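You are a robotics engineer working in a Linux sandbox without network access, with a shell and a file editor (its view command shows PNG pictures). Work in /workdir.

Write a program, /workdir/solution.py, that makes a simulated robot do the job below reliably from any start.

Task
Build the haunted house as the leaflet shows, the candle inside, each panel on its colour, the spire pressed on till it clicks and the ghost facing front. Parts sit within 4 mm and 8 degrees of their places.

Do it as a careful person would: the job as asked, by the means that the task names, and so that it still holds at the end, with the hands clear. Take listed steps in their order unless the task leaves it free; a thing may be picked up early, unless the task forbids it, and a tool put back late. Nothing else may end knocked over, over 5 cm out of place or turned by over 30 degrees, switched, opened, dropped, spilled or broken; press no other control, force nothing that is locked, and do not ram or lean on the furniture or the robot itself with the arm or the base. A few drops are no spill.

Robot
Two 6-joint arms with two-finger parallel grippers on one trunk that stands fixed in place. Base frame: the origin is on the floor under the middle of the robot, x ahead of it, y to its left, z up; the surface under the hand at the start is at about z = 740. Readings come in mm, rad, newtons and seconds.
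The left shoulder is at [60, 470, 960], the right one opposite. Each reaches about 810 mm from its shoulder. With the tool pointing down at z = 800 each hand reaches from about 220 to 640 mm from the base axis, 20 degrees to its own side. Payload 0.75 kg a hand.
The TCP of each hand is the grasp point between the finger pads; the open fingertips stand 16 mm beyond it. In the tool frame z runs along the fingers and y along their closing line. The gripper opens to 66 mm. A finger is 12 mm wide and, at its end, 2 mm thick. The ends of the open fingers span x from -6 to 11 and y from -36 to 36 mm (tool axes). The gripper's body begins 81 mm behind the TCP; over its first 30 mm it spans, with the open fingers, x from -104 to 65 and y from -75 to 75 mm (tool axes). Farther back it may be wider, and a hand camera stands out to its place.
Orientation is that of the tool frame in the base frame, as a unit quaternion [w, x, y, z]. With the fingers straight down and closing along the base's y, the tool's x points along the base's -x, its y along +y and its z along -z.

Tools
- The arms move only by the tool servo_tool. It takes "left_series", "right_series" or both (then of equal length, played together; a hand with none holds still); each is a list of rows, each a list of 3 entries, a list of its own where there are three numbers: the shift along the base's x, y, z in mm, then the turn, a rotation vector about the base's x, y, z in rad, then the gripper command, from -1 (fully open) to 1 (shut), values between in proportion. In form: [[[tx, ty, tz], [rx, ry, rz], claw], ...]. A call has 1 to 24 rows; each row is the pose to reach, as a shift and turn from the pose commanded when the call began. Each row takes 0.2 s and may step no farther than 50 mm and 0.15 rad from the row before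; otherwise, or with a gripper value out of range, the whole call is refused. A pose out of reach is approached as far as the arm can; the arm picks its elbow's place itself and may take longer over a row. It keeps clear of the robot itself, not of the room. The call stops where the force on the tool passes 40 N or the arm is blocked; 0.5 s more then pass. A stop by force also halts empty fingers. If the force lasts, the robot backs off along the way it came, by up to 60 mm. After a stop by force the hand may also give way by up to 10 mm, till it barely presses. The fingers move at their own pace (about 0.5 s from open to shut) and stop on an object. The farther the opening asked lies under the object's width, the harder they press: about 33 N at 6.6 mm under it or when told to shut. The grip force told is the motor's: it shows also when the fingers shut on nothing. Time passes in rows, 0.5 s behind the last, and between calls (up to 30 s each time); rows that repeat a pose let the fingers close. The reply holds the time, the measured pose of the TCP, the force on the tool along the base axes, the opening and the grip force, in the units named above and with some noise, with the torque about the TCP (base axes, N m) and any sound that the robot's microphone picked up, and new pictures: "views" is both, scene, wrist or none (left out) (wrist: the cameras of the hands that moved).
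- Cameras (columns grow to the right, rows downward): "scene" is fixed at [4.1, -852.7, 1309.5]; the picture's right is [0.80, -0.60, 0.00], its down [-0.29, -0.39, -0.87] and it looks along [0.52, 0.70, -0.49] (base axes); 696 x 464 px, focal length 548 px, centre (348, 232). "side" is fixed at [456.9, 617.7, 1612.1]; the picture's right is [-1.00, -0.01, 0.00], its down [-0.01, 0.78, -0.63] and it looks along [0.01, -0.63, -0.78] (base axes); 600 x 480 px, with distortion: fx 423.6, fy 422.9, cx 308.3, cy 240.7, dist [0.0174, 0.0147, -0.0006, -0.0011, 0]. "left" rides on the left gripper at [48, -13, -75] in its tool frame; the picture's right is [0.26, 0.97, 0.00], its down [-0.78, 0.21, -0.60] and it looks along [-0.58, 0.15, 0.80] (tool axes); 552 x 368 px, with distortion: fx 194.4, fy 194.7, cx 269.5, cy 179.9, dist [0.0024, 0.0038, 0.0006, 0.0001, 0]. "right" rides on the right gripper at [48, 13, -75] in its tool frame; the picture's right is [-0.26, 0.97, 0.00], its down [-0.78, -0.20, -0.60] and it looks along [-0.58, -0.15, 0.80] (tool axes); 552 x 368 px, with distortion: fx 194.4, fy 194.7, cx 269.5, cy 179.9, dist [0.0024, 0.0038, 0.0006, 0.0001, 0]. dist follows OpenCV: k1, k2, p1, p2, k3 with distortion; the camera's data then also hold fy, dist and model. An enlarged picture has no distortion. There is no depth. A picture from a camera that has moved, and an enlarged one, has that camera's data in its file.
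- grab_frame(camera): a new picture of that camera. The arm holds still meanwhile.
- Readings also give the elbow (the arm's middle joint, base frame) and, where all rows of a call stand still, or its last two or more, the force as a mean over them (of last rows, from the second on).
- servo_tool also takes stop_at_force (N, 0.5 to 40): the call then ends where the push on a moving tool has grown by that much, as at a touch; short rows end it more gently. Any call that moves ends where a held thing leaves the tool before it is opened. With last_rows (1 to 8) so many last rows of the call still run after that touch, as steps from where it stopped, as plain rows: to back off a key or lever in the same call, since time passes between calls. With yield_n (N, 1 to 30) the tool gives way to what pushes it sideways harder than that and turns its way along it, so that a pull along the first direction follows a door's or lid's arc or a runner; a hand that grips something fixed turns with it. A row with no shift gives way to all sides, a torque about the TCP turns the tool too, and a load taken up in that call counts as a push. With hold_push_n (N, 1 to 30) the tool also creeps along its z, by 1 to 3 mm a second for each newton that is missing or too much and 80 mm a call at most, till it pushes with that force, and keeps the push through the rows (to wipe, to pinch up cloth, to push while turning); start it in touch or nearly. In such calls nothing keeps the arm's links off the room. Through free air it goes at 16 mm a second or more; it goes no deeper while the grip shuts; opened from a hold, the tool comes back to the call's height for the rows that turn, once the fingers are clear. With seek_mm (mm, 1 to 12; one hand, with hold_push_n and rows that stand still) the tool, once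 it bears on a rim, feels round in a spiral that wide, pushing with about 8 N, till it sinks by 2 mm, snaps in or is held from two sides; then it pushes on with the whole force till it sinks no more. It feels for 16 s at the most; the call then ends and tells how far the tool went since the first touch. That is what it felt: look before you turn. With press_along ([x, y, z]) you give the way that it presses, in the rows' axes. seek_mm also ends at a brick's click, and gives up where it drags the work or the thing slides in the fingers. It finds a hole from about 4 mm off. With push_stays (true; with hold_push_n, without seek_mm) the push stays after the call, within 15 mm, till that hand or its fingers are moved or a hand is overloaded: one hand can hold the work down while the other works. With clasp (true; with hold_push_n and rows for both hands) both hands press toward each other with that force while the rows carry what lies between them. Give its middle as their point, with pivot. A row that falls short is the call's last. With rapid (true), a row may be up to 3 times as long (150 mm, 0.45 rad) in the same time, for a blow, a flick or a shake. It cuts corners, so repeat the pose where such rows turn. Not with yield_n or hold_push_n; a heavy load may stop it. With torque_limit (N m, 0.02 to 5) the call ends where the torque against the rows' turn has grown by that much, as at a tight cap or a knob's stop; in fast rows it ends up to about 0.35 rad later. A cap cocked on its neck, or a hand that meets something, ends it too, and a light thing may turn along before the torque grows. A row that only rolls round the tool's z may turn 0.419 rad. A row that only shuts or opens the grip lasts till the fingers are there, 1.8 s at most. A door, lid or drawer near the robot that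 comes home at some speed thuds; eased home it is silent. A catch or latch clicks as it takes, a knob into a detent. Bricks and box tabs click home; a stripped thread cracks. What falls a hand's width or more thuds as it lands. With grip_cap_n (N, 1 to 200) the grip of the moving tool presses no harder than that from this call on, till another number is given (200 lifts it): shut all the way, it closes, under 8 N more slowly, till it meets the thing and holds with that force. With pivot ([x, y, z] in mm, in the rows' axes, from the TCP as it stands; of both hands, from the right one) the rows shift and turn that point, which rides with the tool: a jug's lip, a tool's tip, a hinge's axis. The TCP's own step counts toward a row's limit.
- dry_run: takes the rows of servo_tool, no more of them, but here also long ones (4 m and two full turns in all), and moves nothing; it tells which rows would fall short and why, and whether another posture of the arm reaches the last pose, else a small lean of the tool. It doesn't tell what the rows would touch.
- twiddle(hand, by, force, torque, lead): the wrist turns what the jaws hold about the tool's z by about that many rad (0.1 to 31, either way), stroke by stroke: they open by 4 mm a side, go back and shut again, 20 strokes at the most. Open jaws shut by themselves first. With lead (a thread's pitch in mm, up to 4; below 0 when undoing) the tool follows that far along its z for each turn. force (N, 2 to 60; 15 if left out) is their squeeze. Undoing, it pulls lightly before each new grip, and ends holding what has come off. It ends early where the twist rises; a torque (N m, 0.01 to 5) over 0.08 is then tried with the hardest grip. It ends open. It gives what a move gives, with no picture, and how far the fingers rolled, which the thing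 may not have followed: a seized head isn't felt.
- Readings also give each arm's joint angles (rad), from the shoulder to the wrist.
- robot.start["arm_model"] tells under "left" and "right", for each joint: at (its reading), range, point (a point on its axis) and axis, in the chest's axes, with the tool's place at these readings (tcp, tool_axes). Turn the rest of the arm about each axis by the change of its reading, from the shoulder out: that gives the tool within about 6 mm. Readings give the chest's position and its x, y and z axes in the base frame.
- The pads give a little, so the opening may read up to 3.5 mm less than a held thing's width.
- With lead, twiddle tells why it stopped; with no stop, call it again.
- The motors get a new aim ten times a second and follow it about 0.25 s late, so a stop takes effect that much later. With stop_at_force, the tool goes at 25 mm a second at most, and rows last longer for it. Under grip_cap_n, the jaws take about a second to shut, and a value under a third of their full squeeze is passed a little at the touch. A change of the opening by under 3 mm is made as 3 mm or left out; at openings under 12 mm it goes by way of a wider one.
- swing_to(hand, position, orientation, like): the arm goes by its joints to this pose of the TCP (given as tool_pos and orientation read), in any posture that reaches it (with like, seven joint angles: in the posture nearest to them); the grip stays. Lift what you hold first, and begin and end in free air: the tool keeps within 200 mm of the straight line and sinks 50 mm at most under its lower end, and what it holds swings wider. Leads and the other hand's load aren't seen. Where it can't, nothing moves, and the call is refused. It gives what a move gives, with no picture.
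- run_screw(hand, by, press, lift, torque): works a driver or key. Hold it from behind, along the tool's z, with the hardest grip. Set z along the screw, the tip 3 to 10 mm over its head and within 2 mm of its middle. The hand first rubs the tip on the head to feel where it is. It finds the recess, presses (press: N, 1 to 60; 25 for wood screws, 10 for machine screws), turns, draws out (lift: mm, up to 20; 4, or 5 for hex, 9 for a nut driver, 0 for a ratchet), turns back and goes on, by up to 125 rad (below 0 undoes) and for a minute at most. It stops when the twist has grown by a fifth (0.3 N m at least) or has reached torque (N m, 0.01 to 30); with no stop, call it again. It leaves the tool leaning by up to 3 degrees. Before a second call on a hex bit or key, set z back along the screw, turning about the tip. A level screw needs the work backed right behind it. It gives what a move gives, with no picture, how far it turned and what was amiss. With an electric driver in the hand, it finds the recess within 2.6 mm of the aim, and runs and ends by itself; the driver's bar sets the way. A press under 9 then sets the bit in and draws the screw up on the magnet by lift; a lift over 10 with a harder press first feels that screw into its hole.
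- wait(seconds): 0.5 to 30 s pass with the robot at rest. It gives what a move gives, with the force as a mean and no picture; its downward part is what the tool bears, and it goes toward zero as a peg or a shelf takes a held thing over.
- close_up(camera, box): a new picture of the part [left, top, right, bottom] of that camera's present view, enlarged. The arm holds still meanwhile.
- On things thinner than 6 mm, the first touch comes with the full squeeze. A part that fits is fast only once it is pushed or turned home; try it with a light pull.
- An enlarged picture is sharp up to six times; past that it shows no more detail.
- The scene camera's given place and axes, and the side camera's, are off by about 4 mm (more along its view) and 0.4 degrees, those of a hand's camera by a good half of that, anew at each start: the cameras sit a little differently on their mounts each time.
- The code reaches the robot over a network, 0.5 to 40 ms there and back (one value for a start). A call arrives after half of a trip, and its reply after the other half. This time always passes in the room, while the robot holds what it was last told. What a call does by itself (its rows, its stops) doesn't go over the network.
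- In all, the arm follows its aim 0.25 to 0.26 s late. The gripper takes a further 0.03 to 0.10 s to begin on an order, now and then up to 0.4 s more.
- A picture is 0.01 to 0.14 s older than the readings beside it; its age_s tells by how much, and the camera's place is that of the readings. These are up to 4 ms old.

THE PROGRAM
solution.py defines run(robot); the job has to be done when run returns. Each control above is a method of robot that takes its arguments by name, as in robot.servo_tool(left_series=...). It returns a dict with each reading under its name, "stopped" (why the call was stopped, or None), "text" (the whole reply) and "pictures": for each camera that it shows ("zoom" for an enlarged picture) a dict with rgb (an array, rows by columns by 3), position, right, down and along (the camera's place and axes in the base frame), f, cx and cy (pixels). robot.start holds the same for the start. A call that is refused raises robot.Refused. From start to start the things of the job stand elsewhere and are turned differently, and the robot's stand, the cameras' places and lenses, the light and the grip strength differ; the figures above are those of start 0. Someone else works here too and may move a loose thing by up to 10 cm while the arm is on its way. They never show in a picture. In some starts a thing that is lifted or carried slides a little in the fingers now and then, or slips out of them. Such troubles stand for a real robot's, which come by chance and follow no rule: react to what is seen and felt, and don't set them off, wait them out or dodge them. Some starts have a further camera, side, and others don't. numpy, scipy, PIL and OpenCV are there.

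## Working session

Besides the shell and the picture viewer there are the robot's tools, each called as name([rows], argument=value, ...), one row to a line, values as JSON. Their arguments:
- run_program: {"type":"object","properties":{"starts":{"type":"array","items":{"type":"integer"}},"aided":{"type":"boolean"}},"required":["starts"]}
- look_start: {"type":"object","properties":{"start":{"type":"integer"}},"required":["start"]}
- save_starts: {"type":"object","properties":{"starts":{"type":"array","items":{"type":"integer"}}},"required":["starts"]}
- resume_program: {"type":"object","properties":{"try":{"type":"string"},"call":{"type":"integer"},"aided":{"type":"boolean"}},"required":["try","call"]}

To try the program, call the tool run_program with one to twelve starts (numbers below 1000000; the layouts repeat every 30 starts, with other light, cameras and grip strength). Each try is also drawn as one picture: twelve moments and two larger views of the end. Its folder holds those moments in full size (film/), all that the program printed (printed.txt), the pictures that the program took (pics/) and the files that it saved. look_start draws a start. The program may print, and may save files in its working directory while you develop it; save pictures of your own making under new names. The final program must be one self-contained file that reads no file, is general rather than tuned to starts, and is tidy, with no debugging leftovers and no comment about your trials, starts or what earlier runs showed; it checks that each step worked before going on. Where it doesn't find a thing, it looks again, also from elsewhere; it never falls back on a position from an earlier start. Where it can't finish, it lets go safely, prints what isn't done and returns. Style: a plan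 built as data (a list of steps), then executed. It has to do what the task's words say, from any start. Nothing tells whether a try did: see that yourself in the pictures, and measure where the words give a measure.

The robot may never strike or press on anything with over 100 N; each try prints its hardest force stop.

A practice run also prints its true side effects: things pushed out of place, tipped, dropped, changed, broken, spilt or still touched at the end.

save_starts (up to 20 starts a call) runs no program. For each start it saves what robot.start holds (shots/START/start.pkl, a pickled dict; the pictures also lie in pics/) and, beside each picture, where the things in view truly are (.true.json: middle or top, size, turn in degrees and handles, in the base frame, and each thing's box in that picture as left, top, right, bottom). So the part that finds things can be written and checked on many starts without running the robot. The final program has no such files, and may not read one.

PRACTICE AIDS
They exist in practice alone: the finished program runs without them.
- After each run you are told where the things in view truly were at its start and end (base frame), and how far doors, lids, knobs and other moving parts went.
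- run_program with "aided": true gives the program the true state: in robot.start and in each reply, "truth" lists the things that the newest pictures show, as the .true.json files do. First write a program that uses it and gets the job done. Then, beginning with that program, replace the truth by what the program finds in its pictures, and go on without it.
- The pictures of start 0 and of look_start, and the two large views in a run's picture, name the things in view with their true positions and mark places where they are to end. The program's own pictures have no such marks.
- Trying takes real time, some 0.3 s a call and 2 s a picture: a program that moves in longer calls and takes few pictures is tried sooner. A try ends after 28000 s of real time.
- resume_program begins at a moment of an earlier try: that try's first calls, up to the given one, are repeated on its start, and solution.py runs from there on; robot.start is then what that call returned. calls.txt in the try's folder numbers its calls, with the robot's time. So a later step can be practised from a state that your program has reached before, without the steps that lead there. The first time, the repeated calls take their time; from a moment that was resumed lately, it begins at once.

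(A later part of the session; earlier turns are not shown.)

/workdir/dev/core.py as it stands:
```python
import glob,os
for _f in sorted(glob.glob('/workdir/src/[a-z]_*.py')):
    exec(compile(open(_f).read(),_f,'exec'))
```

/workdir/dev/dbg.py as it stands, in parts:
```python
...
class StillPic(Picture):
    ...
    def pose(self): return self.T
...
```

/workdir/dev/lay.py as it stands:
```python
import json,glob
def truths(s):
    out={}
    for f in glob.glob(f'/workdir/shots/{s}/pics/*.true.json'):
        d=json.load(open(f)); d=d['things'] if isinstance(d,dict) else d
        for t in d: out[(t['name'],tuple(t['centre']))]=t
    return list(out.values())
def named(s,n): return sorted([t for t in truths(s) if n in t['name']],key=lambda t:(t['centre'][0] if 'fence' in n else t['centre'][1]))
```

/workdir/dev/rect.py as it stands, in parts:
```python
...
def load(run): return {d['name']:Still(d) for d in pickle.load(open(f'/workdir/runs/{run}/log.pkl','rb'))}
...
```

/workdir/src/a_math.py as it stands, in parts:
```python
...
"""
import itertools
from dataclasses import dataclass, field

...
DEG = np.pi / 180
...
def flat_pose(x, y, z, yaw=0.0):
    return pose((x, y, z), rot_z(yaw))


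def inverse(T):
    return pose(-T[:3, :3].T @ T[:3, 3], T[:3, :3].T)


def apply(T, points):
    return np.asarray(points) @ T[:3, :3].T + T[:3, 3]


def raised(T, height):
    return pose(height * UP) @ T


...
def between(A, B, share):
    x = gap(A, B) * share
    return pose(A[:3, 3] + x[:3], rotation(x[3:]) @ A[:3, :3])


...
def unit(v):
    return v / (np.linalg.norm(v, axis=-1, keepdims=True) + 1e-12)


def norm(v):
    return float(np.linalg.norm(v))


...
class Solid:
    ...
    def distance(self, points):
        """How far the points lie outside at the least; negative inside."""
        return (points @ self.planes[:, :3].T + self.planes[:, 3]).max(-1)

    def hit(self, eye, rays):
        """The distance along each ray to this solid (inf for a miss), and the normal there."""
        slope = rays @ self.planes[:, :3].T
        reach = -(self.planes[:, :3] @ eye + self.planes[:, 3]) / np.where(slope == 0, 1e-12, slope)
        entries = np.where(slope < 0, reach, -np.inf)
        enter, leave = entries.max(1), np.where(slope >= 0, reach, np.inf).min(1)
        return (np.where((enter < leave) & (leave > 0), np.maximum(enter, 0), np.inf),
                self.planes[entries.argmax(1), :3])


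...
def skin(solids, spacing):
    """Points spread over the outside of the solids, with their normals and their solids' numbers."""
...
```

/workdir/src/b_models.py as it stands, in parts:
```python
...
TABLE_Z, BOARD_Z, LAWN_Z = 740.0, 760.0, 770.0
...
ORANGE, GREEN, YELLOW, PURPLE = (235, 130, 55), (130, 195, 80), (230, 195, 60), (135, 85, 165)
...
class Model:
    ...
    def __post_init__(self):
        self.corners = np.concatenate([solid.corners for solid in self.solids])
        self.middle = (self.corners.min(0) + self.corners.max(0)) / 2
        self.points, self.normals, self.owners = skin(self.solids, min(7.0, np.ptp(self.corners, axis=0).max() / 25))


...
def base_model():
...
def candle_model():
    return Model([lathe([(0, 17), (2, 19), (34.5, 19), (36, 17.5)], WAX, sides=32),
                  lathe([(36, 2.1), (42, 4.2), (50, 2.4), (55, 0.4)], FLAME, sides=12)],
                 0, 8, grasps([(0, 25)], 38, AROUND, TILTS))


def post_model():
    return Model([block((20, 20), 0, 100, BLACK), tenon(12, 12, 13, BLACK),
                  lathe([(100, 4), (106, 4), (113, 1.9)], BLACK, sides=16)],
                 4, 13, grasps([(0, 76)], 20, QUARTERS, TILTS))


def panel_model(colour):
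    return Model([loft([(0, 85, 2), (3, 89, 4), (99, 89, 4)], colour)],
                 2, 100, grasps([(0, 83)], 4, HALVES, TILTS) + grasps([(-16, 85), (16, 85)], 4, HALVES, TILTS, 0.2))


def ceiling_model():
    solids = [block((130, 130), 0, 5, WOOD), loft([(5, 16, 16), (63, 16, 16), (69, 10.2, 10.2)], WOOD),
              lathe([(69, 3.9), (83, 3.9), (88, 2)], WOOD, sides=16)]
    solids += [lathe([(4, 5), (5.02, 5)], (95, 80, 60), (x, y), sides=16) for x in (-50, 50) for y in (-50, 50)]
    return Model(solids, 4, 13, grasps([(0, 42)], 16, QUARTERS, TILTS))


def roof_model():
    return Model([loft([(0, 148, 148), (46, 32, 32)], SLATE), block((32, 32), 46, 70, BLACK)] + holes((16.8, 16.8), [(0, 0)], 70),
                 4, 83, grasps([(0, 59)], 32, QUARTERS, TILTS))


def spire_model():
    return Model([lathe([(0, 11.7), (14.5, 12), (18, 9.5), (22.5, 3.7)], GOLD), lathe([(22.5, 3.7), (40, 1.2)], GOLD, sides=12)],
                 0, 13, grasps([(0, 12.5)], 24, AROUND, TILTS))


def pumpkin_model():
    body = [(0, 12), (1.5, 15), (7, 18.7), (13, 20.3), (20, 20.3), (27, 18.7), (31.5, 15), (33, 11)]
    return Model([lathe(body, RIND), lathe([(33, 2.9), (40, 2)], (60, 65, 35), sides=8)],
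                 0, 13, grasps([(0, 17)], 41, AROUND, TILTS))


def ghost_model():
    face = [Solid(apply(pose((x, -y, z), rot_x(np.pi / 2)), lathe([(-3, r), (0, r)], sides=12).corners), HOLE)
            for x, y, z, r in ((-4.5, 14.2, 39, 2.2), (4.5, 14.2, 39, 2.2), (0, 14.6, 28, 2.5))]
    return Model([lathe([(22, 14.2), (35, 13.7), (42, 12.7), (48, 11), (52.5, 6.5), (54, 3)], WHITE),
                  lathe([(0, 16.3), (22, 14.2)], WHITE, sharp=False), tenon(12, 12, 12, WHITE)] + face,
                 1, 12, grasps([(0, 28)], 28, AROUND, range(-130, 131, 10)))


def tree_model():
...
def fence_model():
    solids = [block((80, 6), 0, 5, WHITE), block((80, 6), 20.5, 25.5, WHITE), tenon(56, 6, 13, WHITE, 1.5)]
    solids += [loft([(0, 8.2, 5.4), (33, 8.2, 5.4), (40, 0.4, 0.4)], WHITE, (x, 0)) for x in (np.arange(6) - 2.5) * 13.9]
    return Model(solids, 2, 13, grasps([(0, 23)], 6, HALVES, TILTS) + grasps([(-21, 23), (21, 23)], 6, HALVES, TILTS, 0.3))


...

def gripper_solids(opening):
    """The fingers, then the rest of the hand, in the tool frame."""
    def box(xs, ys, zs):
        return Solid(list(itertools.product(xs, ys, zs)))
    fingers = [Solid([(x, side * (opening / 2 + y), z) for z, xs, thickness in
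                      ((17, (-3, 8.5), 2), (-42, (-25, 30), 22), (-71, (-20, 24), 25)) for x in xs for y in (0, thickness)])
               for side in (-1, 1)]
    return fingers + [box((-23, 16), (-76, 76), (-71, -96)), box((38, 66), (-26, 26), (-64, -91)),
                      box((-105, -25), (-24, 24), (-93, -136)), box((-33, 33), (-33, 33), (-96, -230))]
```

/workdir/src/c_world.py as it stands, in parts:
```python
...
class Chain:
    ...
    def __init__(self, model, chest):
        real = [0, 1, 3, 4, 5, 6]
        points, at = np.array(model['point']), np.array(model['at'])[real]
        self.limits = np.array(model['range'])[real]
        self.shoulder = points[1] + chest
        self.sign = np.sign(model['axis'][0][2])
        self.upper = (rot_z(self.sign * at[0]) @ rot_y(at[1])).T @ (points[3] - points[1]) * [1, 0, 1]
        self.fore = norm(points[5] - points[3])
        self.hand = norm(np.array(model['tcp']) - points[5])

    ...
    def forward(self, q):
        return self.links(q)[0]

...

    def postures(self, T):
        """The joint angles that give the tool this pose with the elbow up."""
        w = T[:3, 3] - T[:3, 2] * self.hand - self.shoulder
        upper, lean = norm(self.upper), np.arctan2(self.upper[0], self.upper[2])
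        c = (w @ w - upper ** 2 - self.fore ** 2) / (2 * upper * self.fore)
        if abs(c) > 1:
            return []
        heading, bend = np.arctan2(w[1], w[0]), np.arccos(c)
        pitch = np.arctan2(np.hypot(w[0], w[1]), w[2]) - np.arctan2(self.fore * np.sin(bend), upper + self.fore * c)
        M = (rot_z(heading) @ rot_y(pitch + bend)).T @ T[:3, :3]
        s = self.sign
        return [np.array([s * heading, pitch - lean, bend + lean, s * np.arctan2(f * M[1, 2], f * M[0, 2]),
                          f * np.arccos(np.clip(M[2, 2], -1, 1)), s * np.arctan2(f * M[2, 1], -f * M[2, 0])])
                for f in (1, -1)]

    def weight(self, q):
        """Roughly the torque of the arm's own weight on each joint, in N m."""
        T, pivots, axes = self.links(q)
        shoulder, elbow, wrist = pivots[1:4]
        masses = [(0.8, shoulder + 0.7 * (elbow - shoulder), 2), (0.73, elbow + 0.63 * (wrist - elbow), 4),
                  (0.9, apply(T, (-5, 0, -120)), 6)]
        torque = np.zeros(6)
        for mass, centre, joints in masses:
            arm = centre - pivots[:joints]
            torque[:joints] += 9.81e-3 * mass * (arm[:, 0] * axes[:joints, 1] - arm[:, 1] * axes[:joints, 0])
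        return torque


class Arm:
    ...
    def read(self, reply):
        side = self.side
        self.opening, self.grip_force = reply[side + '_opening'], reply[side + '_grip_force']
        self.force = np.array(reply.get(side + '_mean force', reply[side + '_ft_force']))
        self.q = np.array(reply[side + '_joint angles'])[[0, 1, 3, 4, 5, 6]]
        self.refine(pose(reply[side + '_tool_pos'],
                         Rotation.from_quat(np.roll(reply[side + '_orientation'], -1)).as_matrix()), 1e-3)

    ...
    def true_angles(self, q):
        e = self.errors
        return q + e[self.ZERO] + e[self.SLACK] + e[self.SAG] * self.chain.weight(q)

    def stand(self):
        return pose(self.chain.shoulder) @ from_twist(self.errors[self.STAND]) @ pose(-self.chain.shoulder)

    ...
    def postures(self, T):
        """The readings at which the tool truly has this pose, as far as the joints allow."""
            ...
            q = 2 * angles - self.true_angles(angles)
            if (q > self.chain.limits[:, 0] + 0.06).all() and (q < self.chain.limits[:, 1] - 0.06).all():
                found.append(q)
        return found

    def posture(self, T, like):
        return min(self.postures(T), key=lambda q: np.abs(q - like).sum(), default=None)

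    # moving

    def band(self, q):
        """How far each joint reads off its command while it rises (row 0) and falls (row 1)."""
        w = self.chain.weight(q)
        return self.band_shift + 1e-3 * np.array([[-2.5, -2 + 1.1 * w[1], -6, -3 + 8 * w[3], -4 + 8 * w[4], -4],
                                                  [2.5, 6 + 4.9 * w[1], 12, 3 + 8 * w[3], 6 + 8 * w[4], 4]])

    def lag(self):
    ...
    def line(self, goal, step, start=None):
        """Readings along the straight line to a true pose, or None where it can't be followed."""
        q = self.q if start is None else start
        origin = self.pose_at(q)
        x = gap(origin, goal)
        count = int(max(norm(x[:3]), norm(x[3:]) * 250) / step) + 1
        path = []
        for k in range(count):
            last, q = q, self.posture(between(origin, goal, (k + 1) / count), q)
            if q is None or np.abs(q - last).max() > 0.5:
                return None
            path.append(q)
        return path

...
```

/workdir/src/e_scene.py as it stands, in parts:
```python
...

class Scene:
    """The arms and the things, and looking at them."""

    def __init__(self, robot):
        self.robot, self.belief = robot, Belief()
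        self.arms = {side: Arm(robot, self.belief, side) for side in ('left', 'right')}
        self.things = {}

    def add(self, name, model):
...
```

View /workdir/v/a.png

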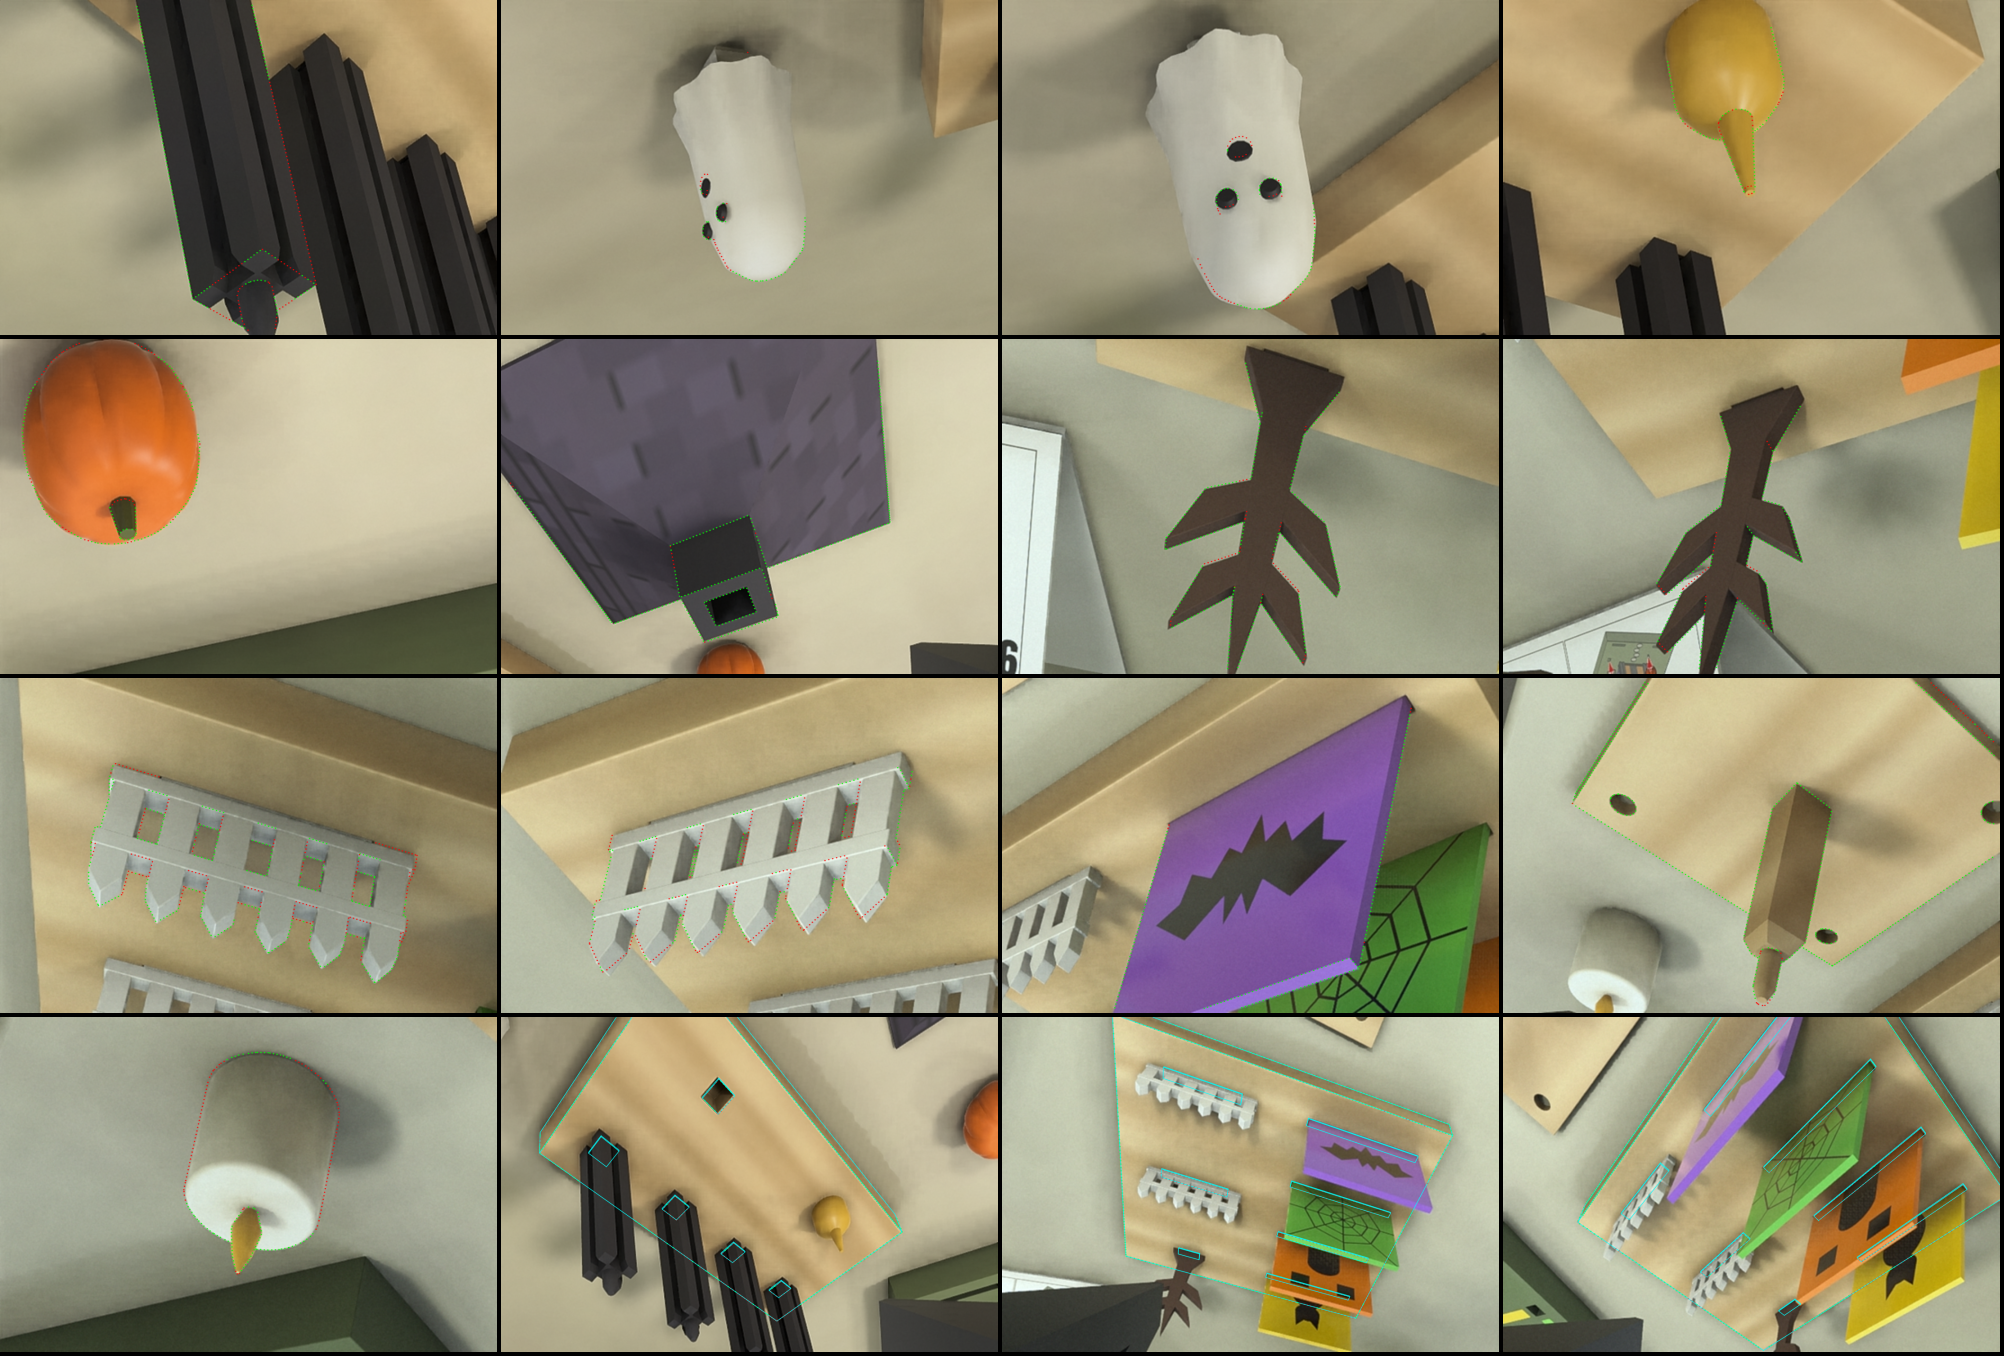

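```bash
cd /workdir
python - <<'E'
import re
s=open('src/c_world.py').read()
a=s.index("    def postures(self, T):\n        \"\"\"The joint angles"); b=s.index("    def weight(self, q):")
s=s[:a]+'''    def angles(self, T):
        """The joint angles for tool poses, with the elbow up and the wrist bent forward."""
        w = T[..., :3, 3] - T[..., :3, 2] * self.hand - self.shoulder
        upper, s = norm(self.upper), self.sign
        bend = np.arccos(np.clip(((w * w).sum(-1) - upper ** 2 - self.fore ** 2) / (2 * upper * self.fore), -1, 1))
        heading = np.arctan2(w[..., 1], w[..., 0])
        pitch = (np.arctan2(np.hypot(w[..., 0], w[..., 1]), w[..., 2])
                 - np.arctan2(self.fore * np.sin(bend), upper + self.fore * np.cos(bend)))
        ch, sh, cp, sp = (f(a)[..., None] for a in (heading, pitch + bend) for f in (np.cos, np.sin))
        ahead = ch * T[..., 0, :3] + sh * T[..., 1, :3]
        x, y, z = cp * ahead - sp * T[..., 2, :3], ch * T[..., 1, :3] - sh * T[..., 0, :3], sp * ahead + cp * T[..., 2, :3]
        return np.stack([s * heading, pitch - self.lean, bend + self.lean, s * np.arctan2(y[..., 2], x[..., 2]),
                         np.arccos(np.clip(z[..., 2], -1, 1)), s * np.arctan2(z[..., 1], -z[..., 0])], -1)

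    def strain(self, q):
        """How awkward postures are: stretched, near a singular wrist or twisted; inf beyond the limits."""
        bend, pitch = q[..., 2] - self.lean, q[..., 4]
        allowed = ((q > self.limits[:, 0] + 0.1) & (q < self.limits[:, 1] - 0.1)).all(-1)
        allowed &= (bend > 0.2) & (pitch > 0.22) & (pitch < 1.85 + 0.4 * np.cos(q[..., 5]))
        cost = (np.maximum(0.8 - bend, 0) / 0.3) ** 2 + (np.maximum(0.7 - pitch, 0) / 0.3) ** 2
        return np.where(allowed, cost + 0.08 * q[..., 3] ** 2 + 0.04 * q[..., 5] ** 2, np.inf)

'''+s[b:]
s=s.replace("        self.fore = norm(points[5] - points[3])\n","        self.lean = np.arctan2(self.upper[0], self.upper[2])\n        self.fore = norm(points[5] - points[3])\n")
a=s.index("    def postures(self, T):\n        \"\"\"The readings"); b=s.index("    # moving")
s=s[:a]+'''    def posture(self, T):
        """The readings at which the tool truly has this pose."""
        angles = self.chain.angles(inverse(self.stand()) @ T)
        return 2 * angles - self.true_angles(angles)

    def strain(self, poses):
        return self.chain.strain(self.chain.angles(inverse(self.stand()) @ poses) - self.errors[self.ZERO])

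'''+s[b:]
s=s.replace("""            last, q = q, self.posture(between(origin, goal, (k + 1) / count), q)
            if q is None or np.abs(q - last).max() > 0.5:""","""            last, q = q, self.posture(between(origin, goal, (k + 1) / count))
            if q[2] < self.chain.lean + 0.05 or np.abs(q - last).max() > 0.5:""")
open('src/c_world.py','w').write(s)
s=open('src/b_models.py').read()
s=s.replace("""        self.points, self.normals, self.owners = skin(self.solids, min(7.0, np.ptp(self.corners, axis=0).max() / 25))
""","""        self.points, self.normals, self.owners = skin(self.solids, np.ptp(self.corners, axis=0).max() / 20)
        cloud = np.concatenate([skin(self.solids, 7)[0]] + [solid.ridges(3.5) for solid in self.solids])
        self.cloud = cloud[np.unique(np.round(cloud / 3), axis=0, return_index=True)[1]]
""")
s=s.replace("def gripper_solids(opening):","@functools.lru_cache(None)\ndef gripper_solids(opening):")
open('src/b_models.py','w').write(s)
s=open('src/a_math.py').read()
s=s.replace("import itertools\nfrom dataclasses import dataclass, field","import functools\nimport itertools\nfrom dataclasses import dataclass")
s=s.replace('''    def hit(self, eye, rays):''','''    def ridges(self, spacing):
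        """The corners, and points along the sharp edges."""
        sharp = (self.normals[:, 0] * self.normals[:, 1]).sum(1) < 0.85
        return np.concatenate([self.corners] + [np.linspace(a, b, int(norm(b - a) / spacing) + 2) for a, b in self.ends[sharp]])

    def hit(self, eye, rays):''')
s=s.replace("        self.middle = (self.corners.min(0) + self.corners.max(0)) / 2\n","        self.middle, self.half = (self.corners.min(0) + self.corners.max(0)) / 2, np.ptp(self.corners, axis=0) / 2\n")
open('src/a_math.py','w').write(s)
s=open('src/e_scene.py').read()
s='''

# ---------------------------------------------------------------- the scene

class Space:
    """The table and some posed models, as obstacles."""

    def __init__(self, posed):
        self.points = np.concatenate([np.zeros((0, 3))] + [apply(T, model.cloud) for T, model in posed]).T
        self.broad = [(inverse(T), solid) for T, model in posed for solid in model.solids if solid.radius > 60]

    def clearance(self, T, solids, enough=15.0):
        """How far these solids, at pose T, keep from the obstacles; at most enough."""
        corners = apply(T, np.concatenate([solid.corners for solid in solids]))
        least = min(enough, corners[:, 2].min() - TABLE_Z)
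        low, high = corners.min(0)[:, None] - enough, corners.max(0)[:, None] + enough
        near = T[:3, :3].T @ (self.points[:, ((self.points > low) & (self.points < high)).all(0)] - T[:3, 3:])
        if near.size:
            for solid in solids:
                close = (np.abs(near - solid.middle[:, None]) < solid.half[:, None] + least).all(0)
                if close.any():
                    least = min(least, solid.distance(near[:, close].T).min())
            for view, solid in self.broad:
                least = min(least, solid.distance(apply(view, corners)).min())
        return least


'''+s[s.index("class Scene:"):]
open('src/e_scene.py','w').write(s)
E
cat > dev/t14.py <<'E'
from dbg import *
from lay import *
import time
st=pickle.load(open('/workdir/shots/0/start.pkl','rb'))
class Rb: start=st
sc=Scene(Rb)
post=post_model();fence=fence_model();pan=panel_model(PURPLE)
ST=[('candle',candle_model(),(0,40,-8,0),'left')]+[('post',post,(x,y,0,0),'right') for x in(-50,50) for y in(-10,90)]
ST+=[('panel',pan,p,'left') for p in((-50,40,0,90),(0,90,0,0),(0,-10,0,0),(50,40,0,90))]
ST+=[('ceil',ceiling_model(),(0,40,100,0),'left'),('roof',roof_model(),(0,40,105,0),'right'),('spire',spire_model(),(0,40,175,0),'right'),('pump',pumpkin_model(),(-50,-56,0,0),'right'),('ghost',ghost_model(),(106,-25.6,0,0),'right'),('tree',tree_model(),(-108,40,0,0),'left'),('fence',fence,(-85,-95,0,0),'left'),('fence',fence,(85,-95,0,0),'left')]
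posed=[(flat_pose(0,0,770),base_model())];FREE=[];t0=time.time()
for n,m,p,h in ST:
    S=flat_pose(p[0],p[1],770+p[2],p[3]*DEG);sp=Space(posed);own=Space([(S,m)]);ok=[]
    for g in m.grasps:
        T=S@g.pose;so=gripper_solids(round(g.width+12))
        c=min([sp.clearance(raised(T,z),so) for z in(0,m.entry)]+[own.clearance(T,so),sp.clearance(T@pose((0,0,-30)),so)])
        if c>1.5: ok.append((T,g.cost+max(0,5-c)*.3))
    FREE.append(ok);posed.append((S,m));print(n,len(ok),len(m.grasps),end='; ')
print(time.time()-t0)
X,Y=np.meshgrid(np.arange(350,540,10.),np.arange(-120,161,10.),indexing='ij')
W={}
for y in range(-180,180,5):
    o=np.zeros((2,len(ST))+X.shape)
    for k,((n,m,p,h),ok) in enumerate(zip(ST,FREE)):
        T=flat_pose(0,0,0,y*DEG)@np.array([t for t,c in ok]);c=np.array([c for t,c in ok])
        TT=np.tile(T,X.shape+(1,1,1));TT[...,0,3]+=X[...,None];TT[...,1,3]+=Y[...,None]
        for j,a in enumerate(sorted(sc.arms,key=lambda a:a!=h)):
            if j and n not in('tree','fence','ghost','pump'): o[j,k]=99;continue
            a=sc.arms[a];o[j,k]=(np.maximum(a.strain(TT),a.strain(raised(TT,m.entry+8)))+c).min(-1)
    W[y]=o
pickle.dump((X,Y,W,[s[0] for s in ST],FREE),open('W.pkl','wb'))
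E
cd dev && time python t14.py
```

```text
candle 196 270; post 60 60; post 53 60; post 53 60; post 46 60; panel 38 90; panel 38 90; panel 38 90; panel 38 90; ceil 60 60; roof 60 60; spire 221 270; pump 48 270; ghost 86 486; tree 30 66; fence 38 90; fence 38 90; 2.727167844772339
real	0m45.626s
user	0m42.401s
sys	0m3.300s
```

```bash
cd /workdir/dev && cat > t15.py <<'E'
from dbg import *
from lay import *
X,Y,W,N,FREE=pickle.load(open('W.pkl','rb'))
def box(T,x,y): return apply(T,np.array([[x[i],y[j],0] for i,j in((0,0),(1,0),(1,1),(0,1))]))[:,:2]
def obst(s):
    o=[];p=named(s,'post');c=np.mean([t['centre'] for t in p],0);o.append(box(flat_pose(*c,p[0]['yaw']*DEG),(-115,115),(-95,25)))
    f=named(s,'fence')[0];T=flat_pose(*f['centre'],f['yaw']*DEG)@pose([-62,72,0]);o.append(box(T,(-124,124),(-95,95)))
    for n in('roof','ceiling'):
        t=named(s,n)[0];h=t['size'][0]/2;o.append(box(flat_pose(*t['centre'],t['yaw']*DEG),(-h,h),(-h,h)))
    return o
def clear(y,obs):
    c=box(flat_pose(0,0,0,y*DEG),(-140,140),(-110,110));C=np.stack([X,Y],-1)[:,:,None]+c;out=1e9
    for o in obs:
        g=-1e9
        for n in[unit(c[1]-c[0]),unit(c[2]-c[1]),unit(o[1]-o[0]),unit(o[2]-o[1])]:
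            g=np.maximum(g,np.maximum((C@n).min(-1)-(o@n).max(),(o@n).min()-(C@n).max(-1)))
        out=np.minimum(out,g)
    return out
if __name__=='__main__':
  for y in range(-180,180,10):
    w=W[y][0]; m=np.where(X>=380,w.max(0),99); k=np.unravel_index(np.minimum(w,9).sum(0).argmin() if m.min()>50 else m.argmin(),m.shape)
    print(y,X[k],Y[k],'%.1f'%m[k],'area<2:',(m<2).sum(),[f'{n}{v:.1f}' for n,v in zip(N,w[:,k[0],k[1]]) if v>1.5])
  for s in range(30):
    b=named(s,'base')[0];x0,y0=b['centre'][:2];o=f"{s:2d} {x0:4.0f} {y0:4.0f} {b['yaw']:5.0f} ";obs=obst(s)
    for lim,mode in((28,0),(60,0),(180,0),(28,1)):
        best=(99,)
        for y,w in W.items():
            dy=(y-b['yaw']+180)%360-180
            if abs(dy)<=lim:
                c=(w[0] if mode==0 else w.min(0)).max(0)
                d=np.where((clear(y,obs)>8)&(X>=370),c+np.hypot(X-x0,Y-y0)/300+abs(dy)/150,999);k=np.unravel_index(d.argmin(),d.shape)
                best=min(best,(d[k],c[k],X[k],Y[k],dy))
        o+='| '+('%3.1f (%3.0f,%4.0f) %4.0f'%best[1:] if best[0]<99 else '      none         ')
    print(o)
E
python t15.py
```

```text
-180 350.0 120.0 99.0 area<2: 0 ['pumpinf']
-170 350.0 110.0 99.0 area<2: 0 ['pumpinf']
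-160 350.0 110.0 99.0 area<2: 0 ['pumpinf']
-150 350.0 130.0 99.0 area<2: 0 ['pumpinf']
-140 350.0 140.0 99.0 area<2: 0 ['pumpinf']
-130 350.0 30.0 99.0 area<2: 0 ['panelinf']
-120 380.0 60.0 3.4 area<2: 0 ['panel3.4']
-110 380.0 80.0 0.7 area<2: 15 []
-100 390.0 60.0 0.7 area<2: 38 []
-90 400.0 40.0 0.7 area<2: 20 []
-80 380.0 30.0 1.3 area<2: 1 []
-70 350.0 40.0 99.0 area<2: 0 ['post2.1']
-60 350.0 50.0 99.0 area<2: 0 ['post1.8', 'fence1.6']
-50 350.0 60.0 99.0 area<2: 0 ['post1.6', 'fence2.2']
-40 350.0 70.0 99.0 area<2: 0 ['fence2.7']
-30 350.0 -20.0 99.0 area<2: 0 ['fenceinf']
-20 350.0 -30.0 99.0 area<2: 0 ['fenceinf']
-10 350.0 -10.0 99.0 area<2: 0 ['fenceinf']
0 350.0 10.0 99.0 area<2: 0 ['fenceinf']
10 350.0 30.0 99.0 area<2: 0 ['fenceinf']
20 350.0 100.0 99.0 area<2: 0 ['postinf', 'fence1.7']
30 350.0 80.0 99.0 area<2: 0 ['postinf', 'fence2.7']
40 350.0 80.0 99.0 area<2: 0 ['post2.1', 'ghostinf', 'fence2.3', 'fence1.5']
50 350.0 90.0 99.0 area<2: 0 ['ghostinf', 'fence2.2']
60 350.0 100.0 99.0 area<2: 0 ['post2.5', 'ghostinf', 'fence1.9']
70 350.0 100.0 99.0 area<2: 0 ['post1.9', 'ghostinf', 'fence2.3']
80 350.0 110.0 99.0 area<2: 0 ['ghostinf']
90 350.0 110.0 99.0 area<2: 0 ['ghostinf']
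100 350.0 80.0 99.0 area<2: 0 ['ghostinf', 'fenceinf']
110 350.0 110.0 99.0 area<2: 0 ['pumpinf', 'ghostinf']
120 350.0 120.0 99.0 area<2: 0 ['pumpinf', 'ghostinf']
130 350.0 130.0 99.0 area<2: 0 ['pumpinf', 'ghostinf']
140 350.0 130.0 99.0 area<2: 0 ['pumpinf', 'ghostinf']
150 350.0 100.0 99.0 area<2: 0 ['pumpinf', 'tree2.7']
160 350.0 140.0 99.0 area<2: 0 ['pumpinf']
170 350.0 120.0 99.0 area<2: 0 ['pumpinf']
 0  445  -40   -25 |       none         | 1.1 (370,  20)  -60| 0.7 (400,  30)  -70| 0.7 (410, -30)   15
 1  413  -73    88 |       none         |       none         | 0.7 (370,  10)  172| 0.7 (390, -50)  -13
 2  447  -37   -91 | 0.7 (400,  40)    1| 0.7 (400,  40)    1| 0.7 (400,  40)    1| 0.7 (400,  40)    1
 3  474  -57   -70 | 0.8 (390,  20)  -25| 0.8 (390,  20)  -25| 0.8 (390,  20)  -25| 0.7 (370,  20)  -20
 4  459   -9    84 |       none         |       none         | 0.7 (400,  40) -174| 0.7 (440, -10)   -4
 5  529   35  -104 | 0.7 (410,  60)    4| 0.7 (410,  60)    4| 0.7 (410,  60)    4| 0.7 (410,  60)    4
 6  486  -90   -78 | 4.4 (370, -30)  -22| 4.4 (370, -30)  -22| 4.4 (370, -30)  -22| 4.4 (370, -30)  -22
 7  423    6    81 |       none         |       none         | 0.7 (400,  40) -171| 0.7 (420,  10)   -1
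 8  401  -45    -2 |       none         |       none         | 4.4 (370, -30)  -98| 0.7 (400, -40)   -8
 9  430  -14   176 |       none         |       none         | 0.7 (370,  10)   84| 0.9 (370,   0)  -11
10  503  -66   174 |       none         |       none         | 0.7 (380,  20)   86| 0.9 (370,   0)   -9
11  498  -22    14 |       none         |       none         | 0.7 (410,  40) -109| 0.7 (410, -20)  -14
12  515   15   -87 | 0.7 (400,  40)   -3| 0.7 (400,  40)   -3| 0.7 (400,  40)   -3| 0.7 (400,  40)   -3
13  493   27   -91 | 0.7 (410,  40)   -4| 0.7 (410,  40)   -4| 0.7 (410,  40)   -4| 0.7 (410,  40)   -4
14  433   92  -170 |       none         | 0.8 (400,  90)   60| 0.8 (400,  90)   60| 0.8 (370, 110)    0
15  472   -2    86 |       none         |       none         | 0.7 (380,  20)  174| 0.7 (440,   0)   -6
16  506  -20  -102 | 0.7 (410,  40)    7| 0.7 (410,  40)    7| 0.7 (410,  40)    7| 0.7 (410,  40)    7
17  464   -4  -153 |       none         | 0.7 (380,  40)   48| 0.7 (380,  40)   48| 1.9 (420,  50)  -27
18  472   84   -97 | 0.7 (410,  70)   -3| 0.7 (410,  70)   -3| 0.7 (410,  70)   -3| 0.7 (410,  80)   -3
19  426  -73    -3 |       none         |       none         |       none         | 0.7 (410, -30)   -2
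20  419  -81   176 |       none         |       none         |       none         |       none         
21  503   -8  -111 | 0.7 (410,  40)   16| 0.7 (410,  40)   16| 0.7 (410,  40)   16| 0.7 (410,  40)   16
22  497   52   104 |       none         |       none         | 0.7 (410,  70)  156| 0.7 (390,  50)    1
23  433  100   -18 |       none         | 2.8 (370,  40)  -47| 0.7 (400,  70)  -77| 0.7 (380,  20)   -2
24  445    2    -1 |       none         |       none         | 0.7 (400,  40)  -89| 0.7 (410, -20)    1
25  424    2  -159 |       none         | 0.7 (380,  20)   59| 0.7 (380,  20)   59| 1.9 (390,  50)  -16
26  504   -2     2 |       none         |       none         | 0.7 (380,  40)  -87| 0.7 (410, -20)   -2
27  492   88    -6 |       none         |       none         | 0.7 (390,  80)  -89| 1.0 (370,  50)  -14
28  501   -8   -70 | 0.7 (400,  40)  -20| 0.7 (400,  40)  -20| 0.7 (400,  40)  -20| 0.7 (400,  40)  -20
29  512  -25   101 |       none         |       none         | 0.7 (380,  40)  154| 0.7 (440, -10)  -21
```

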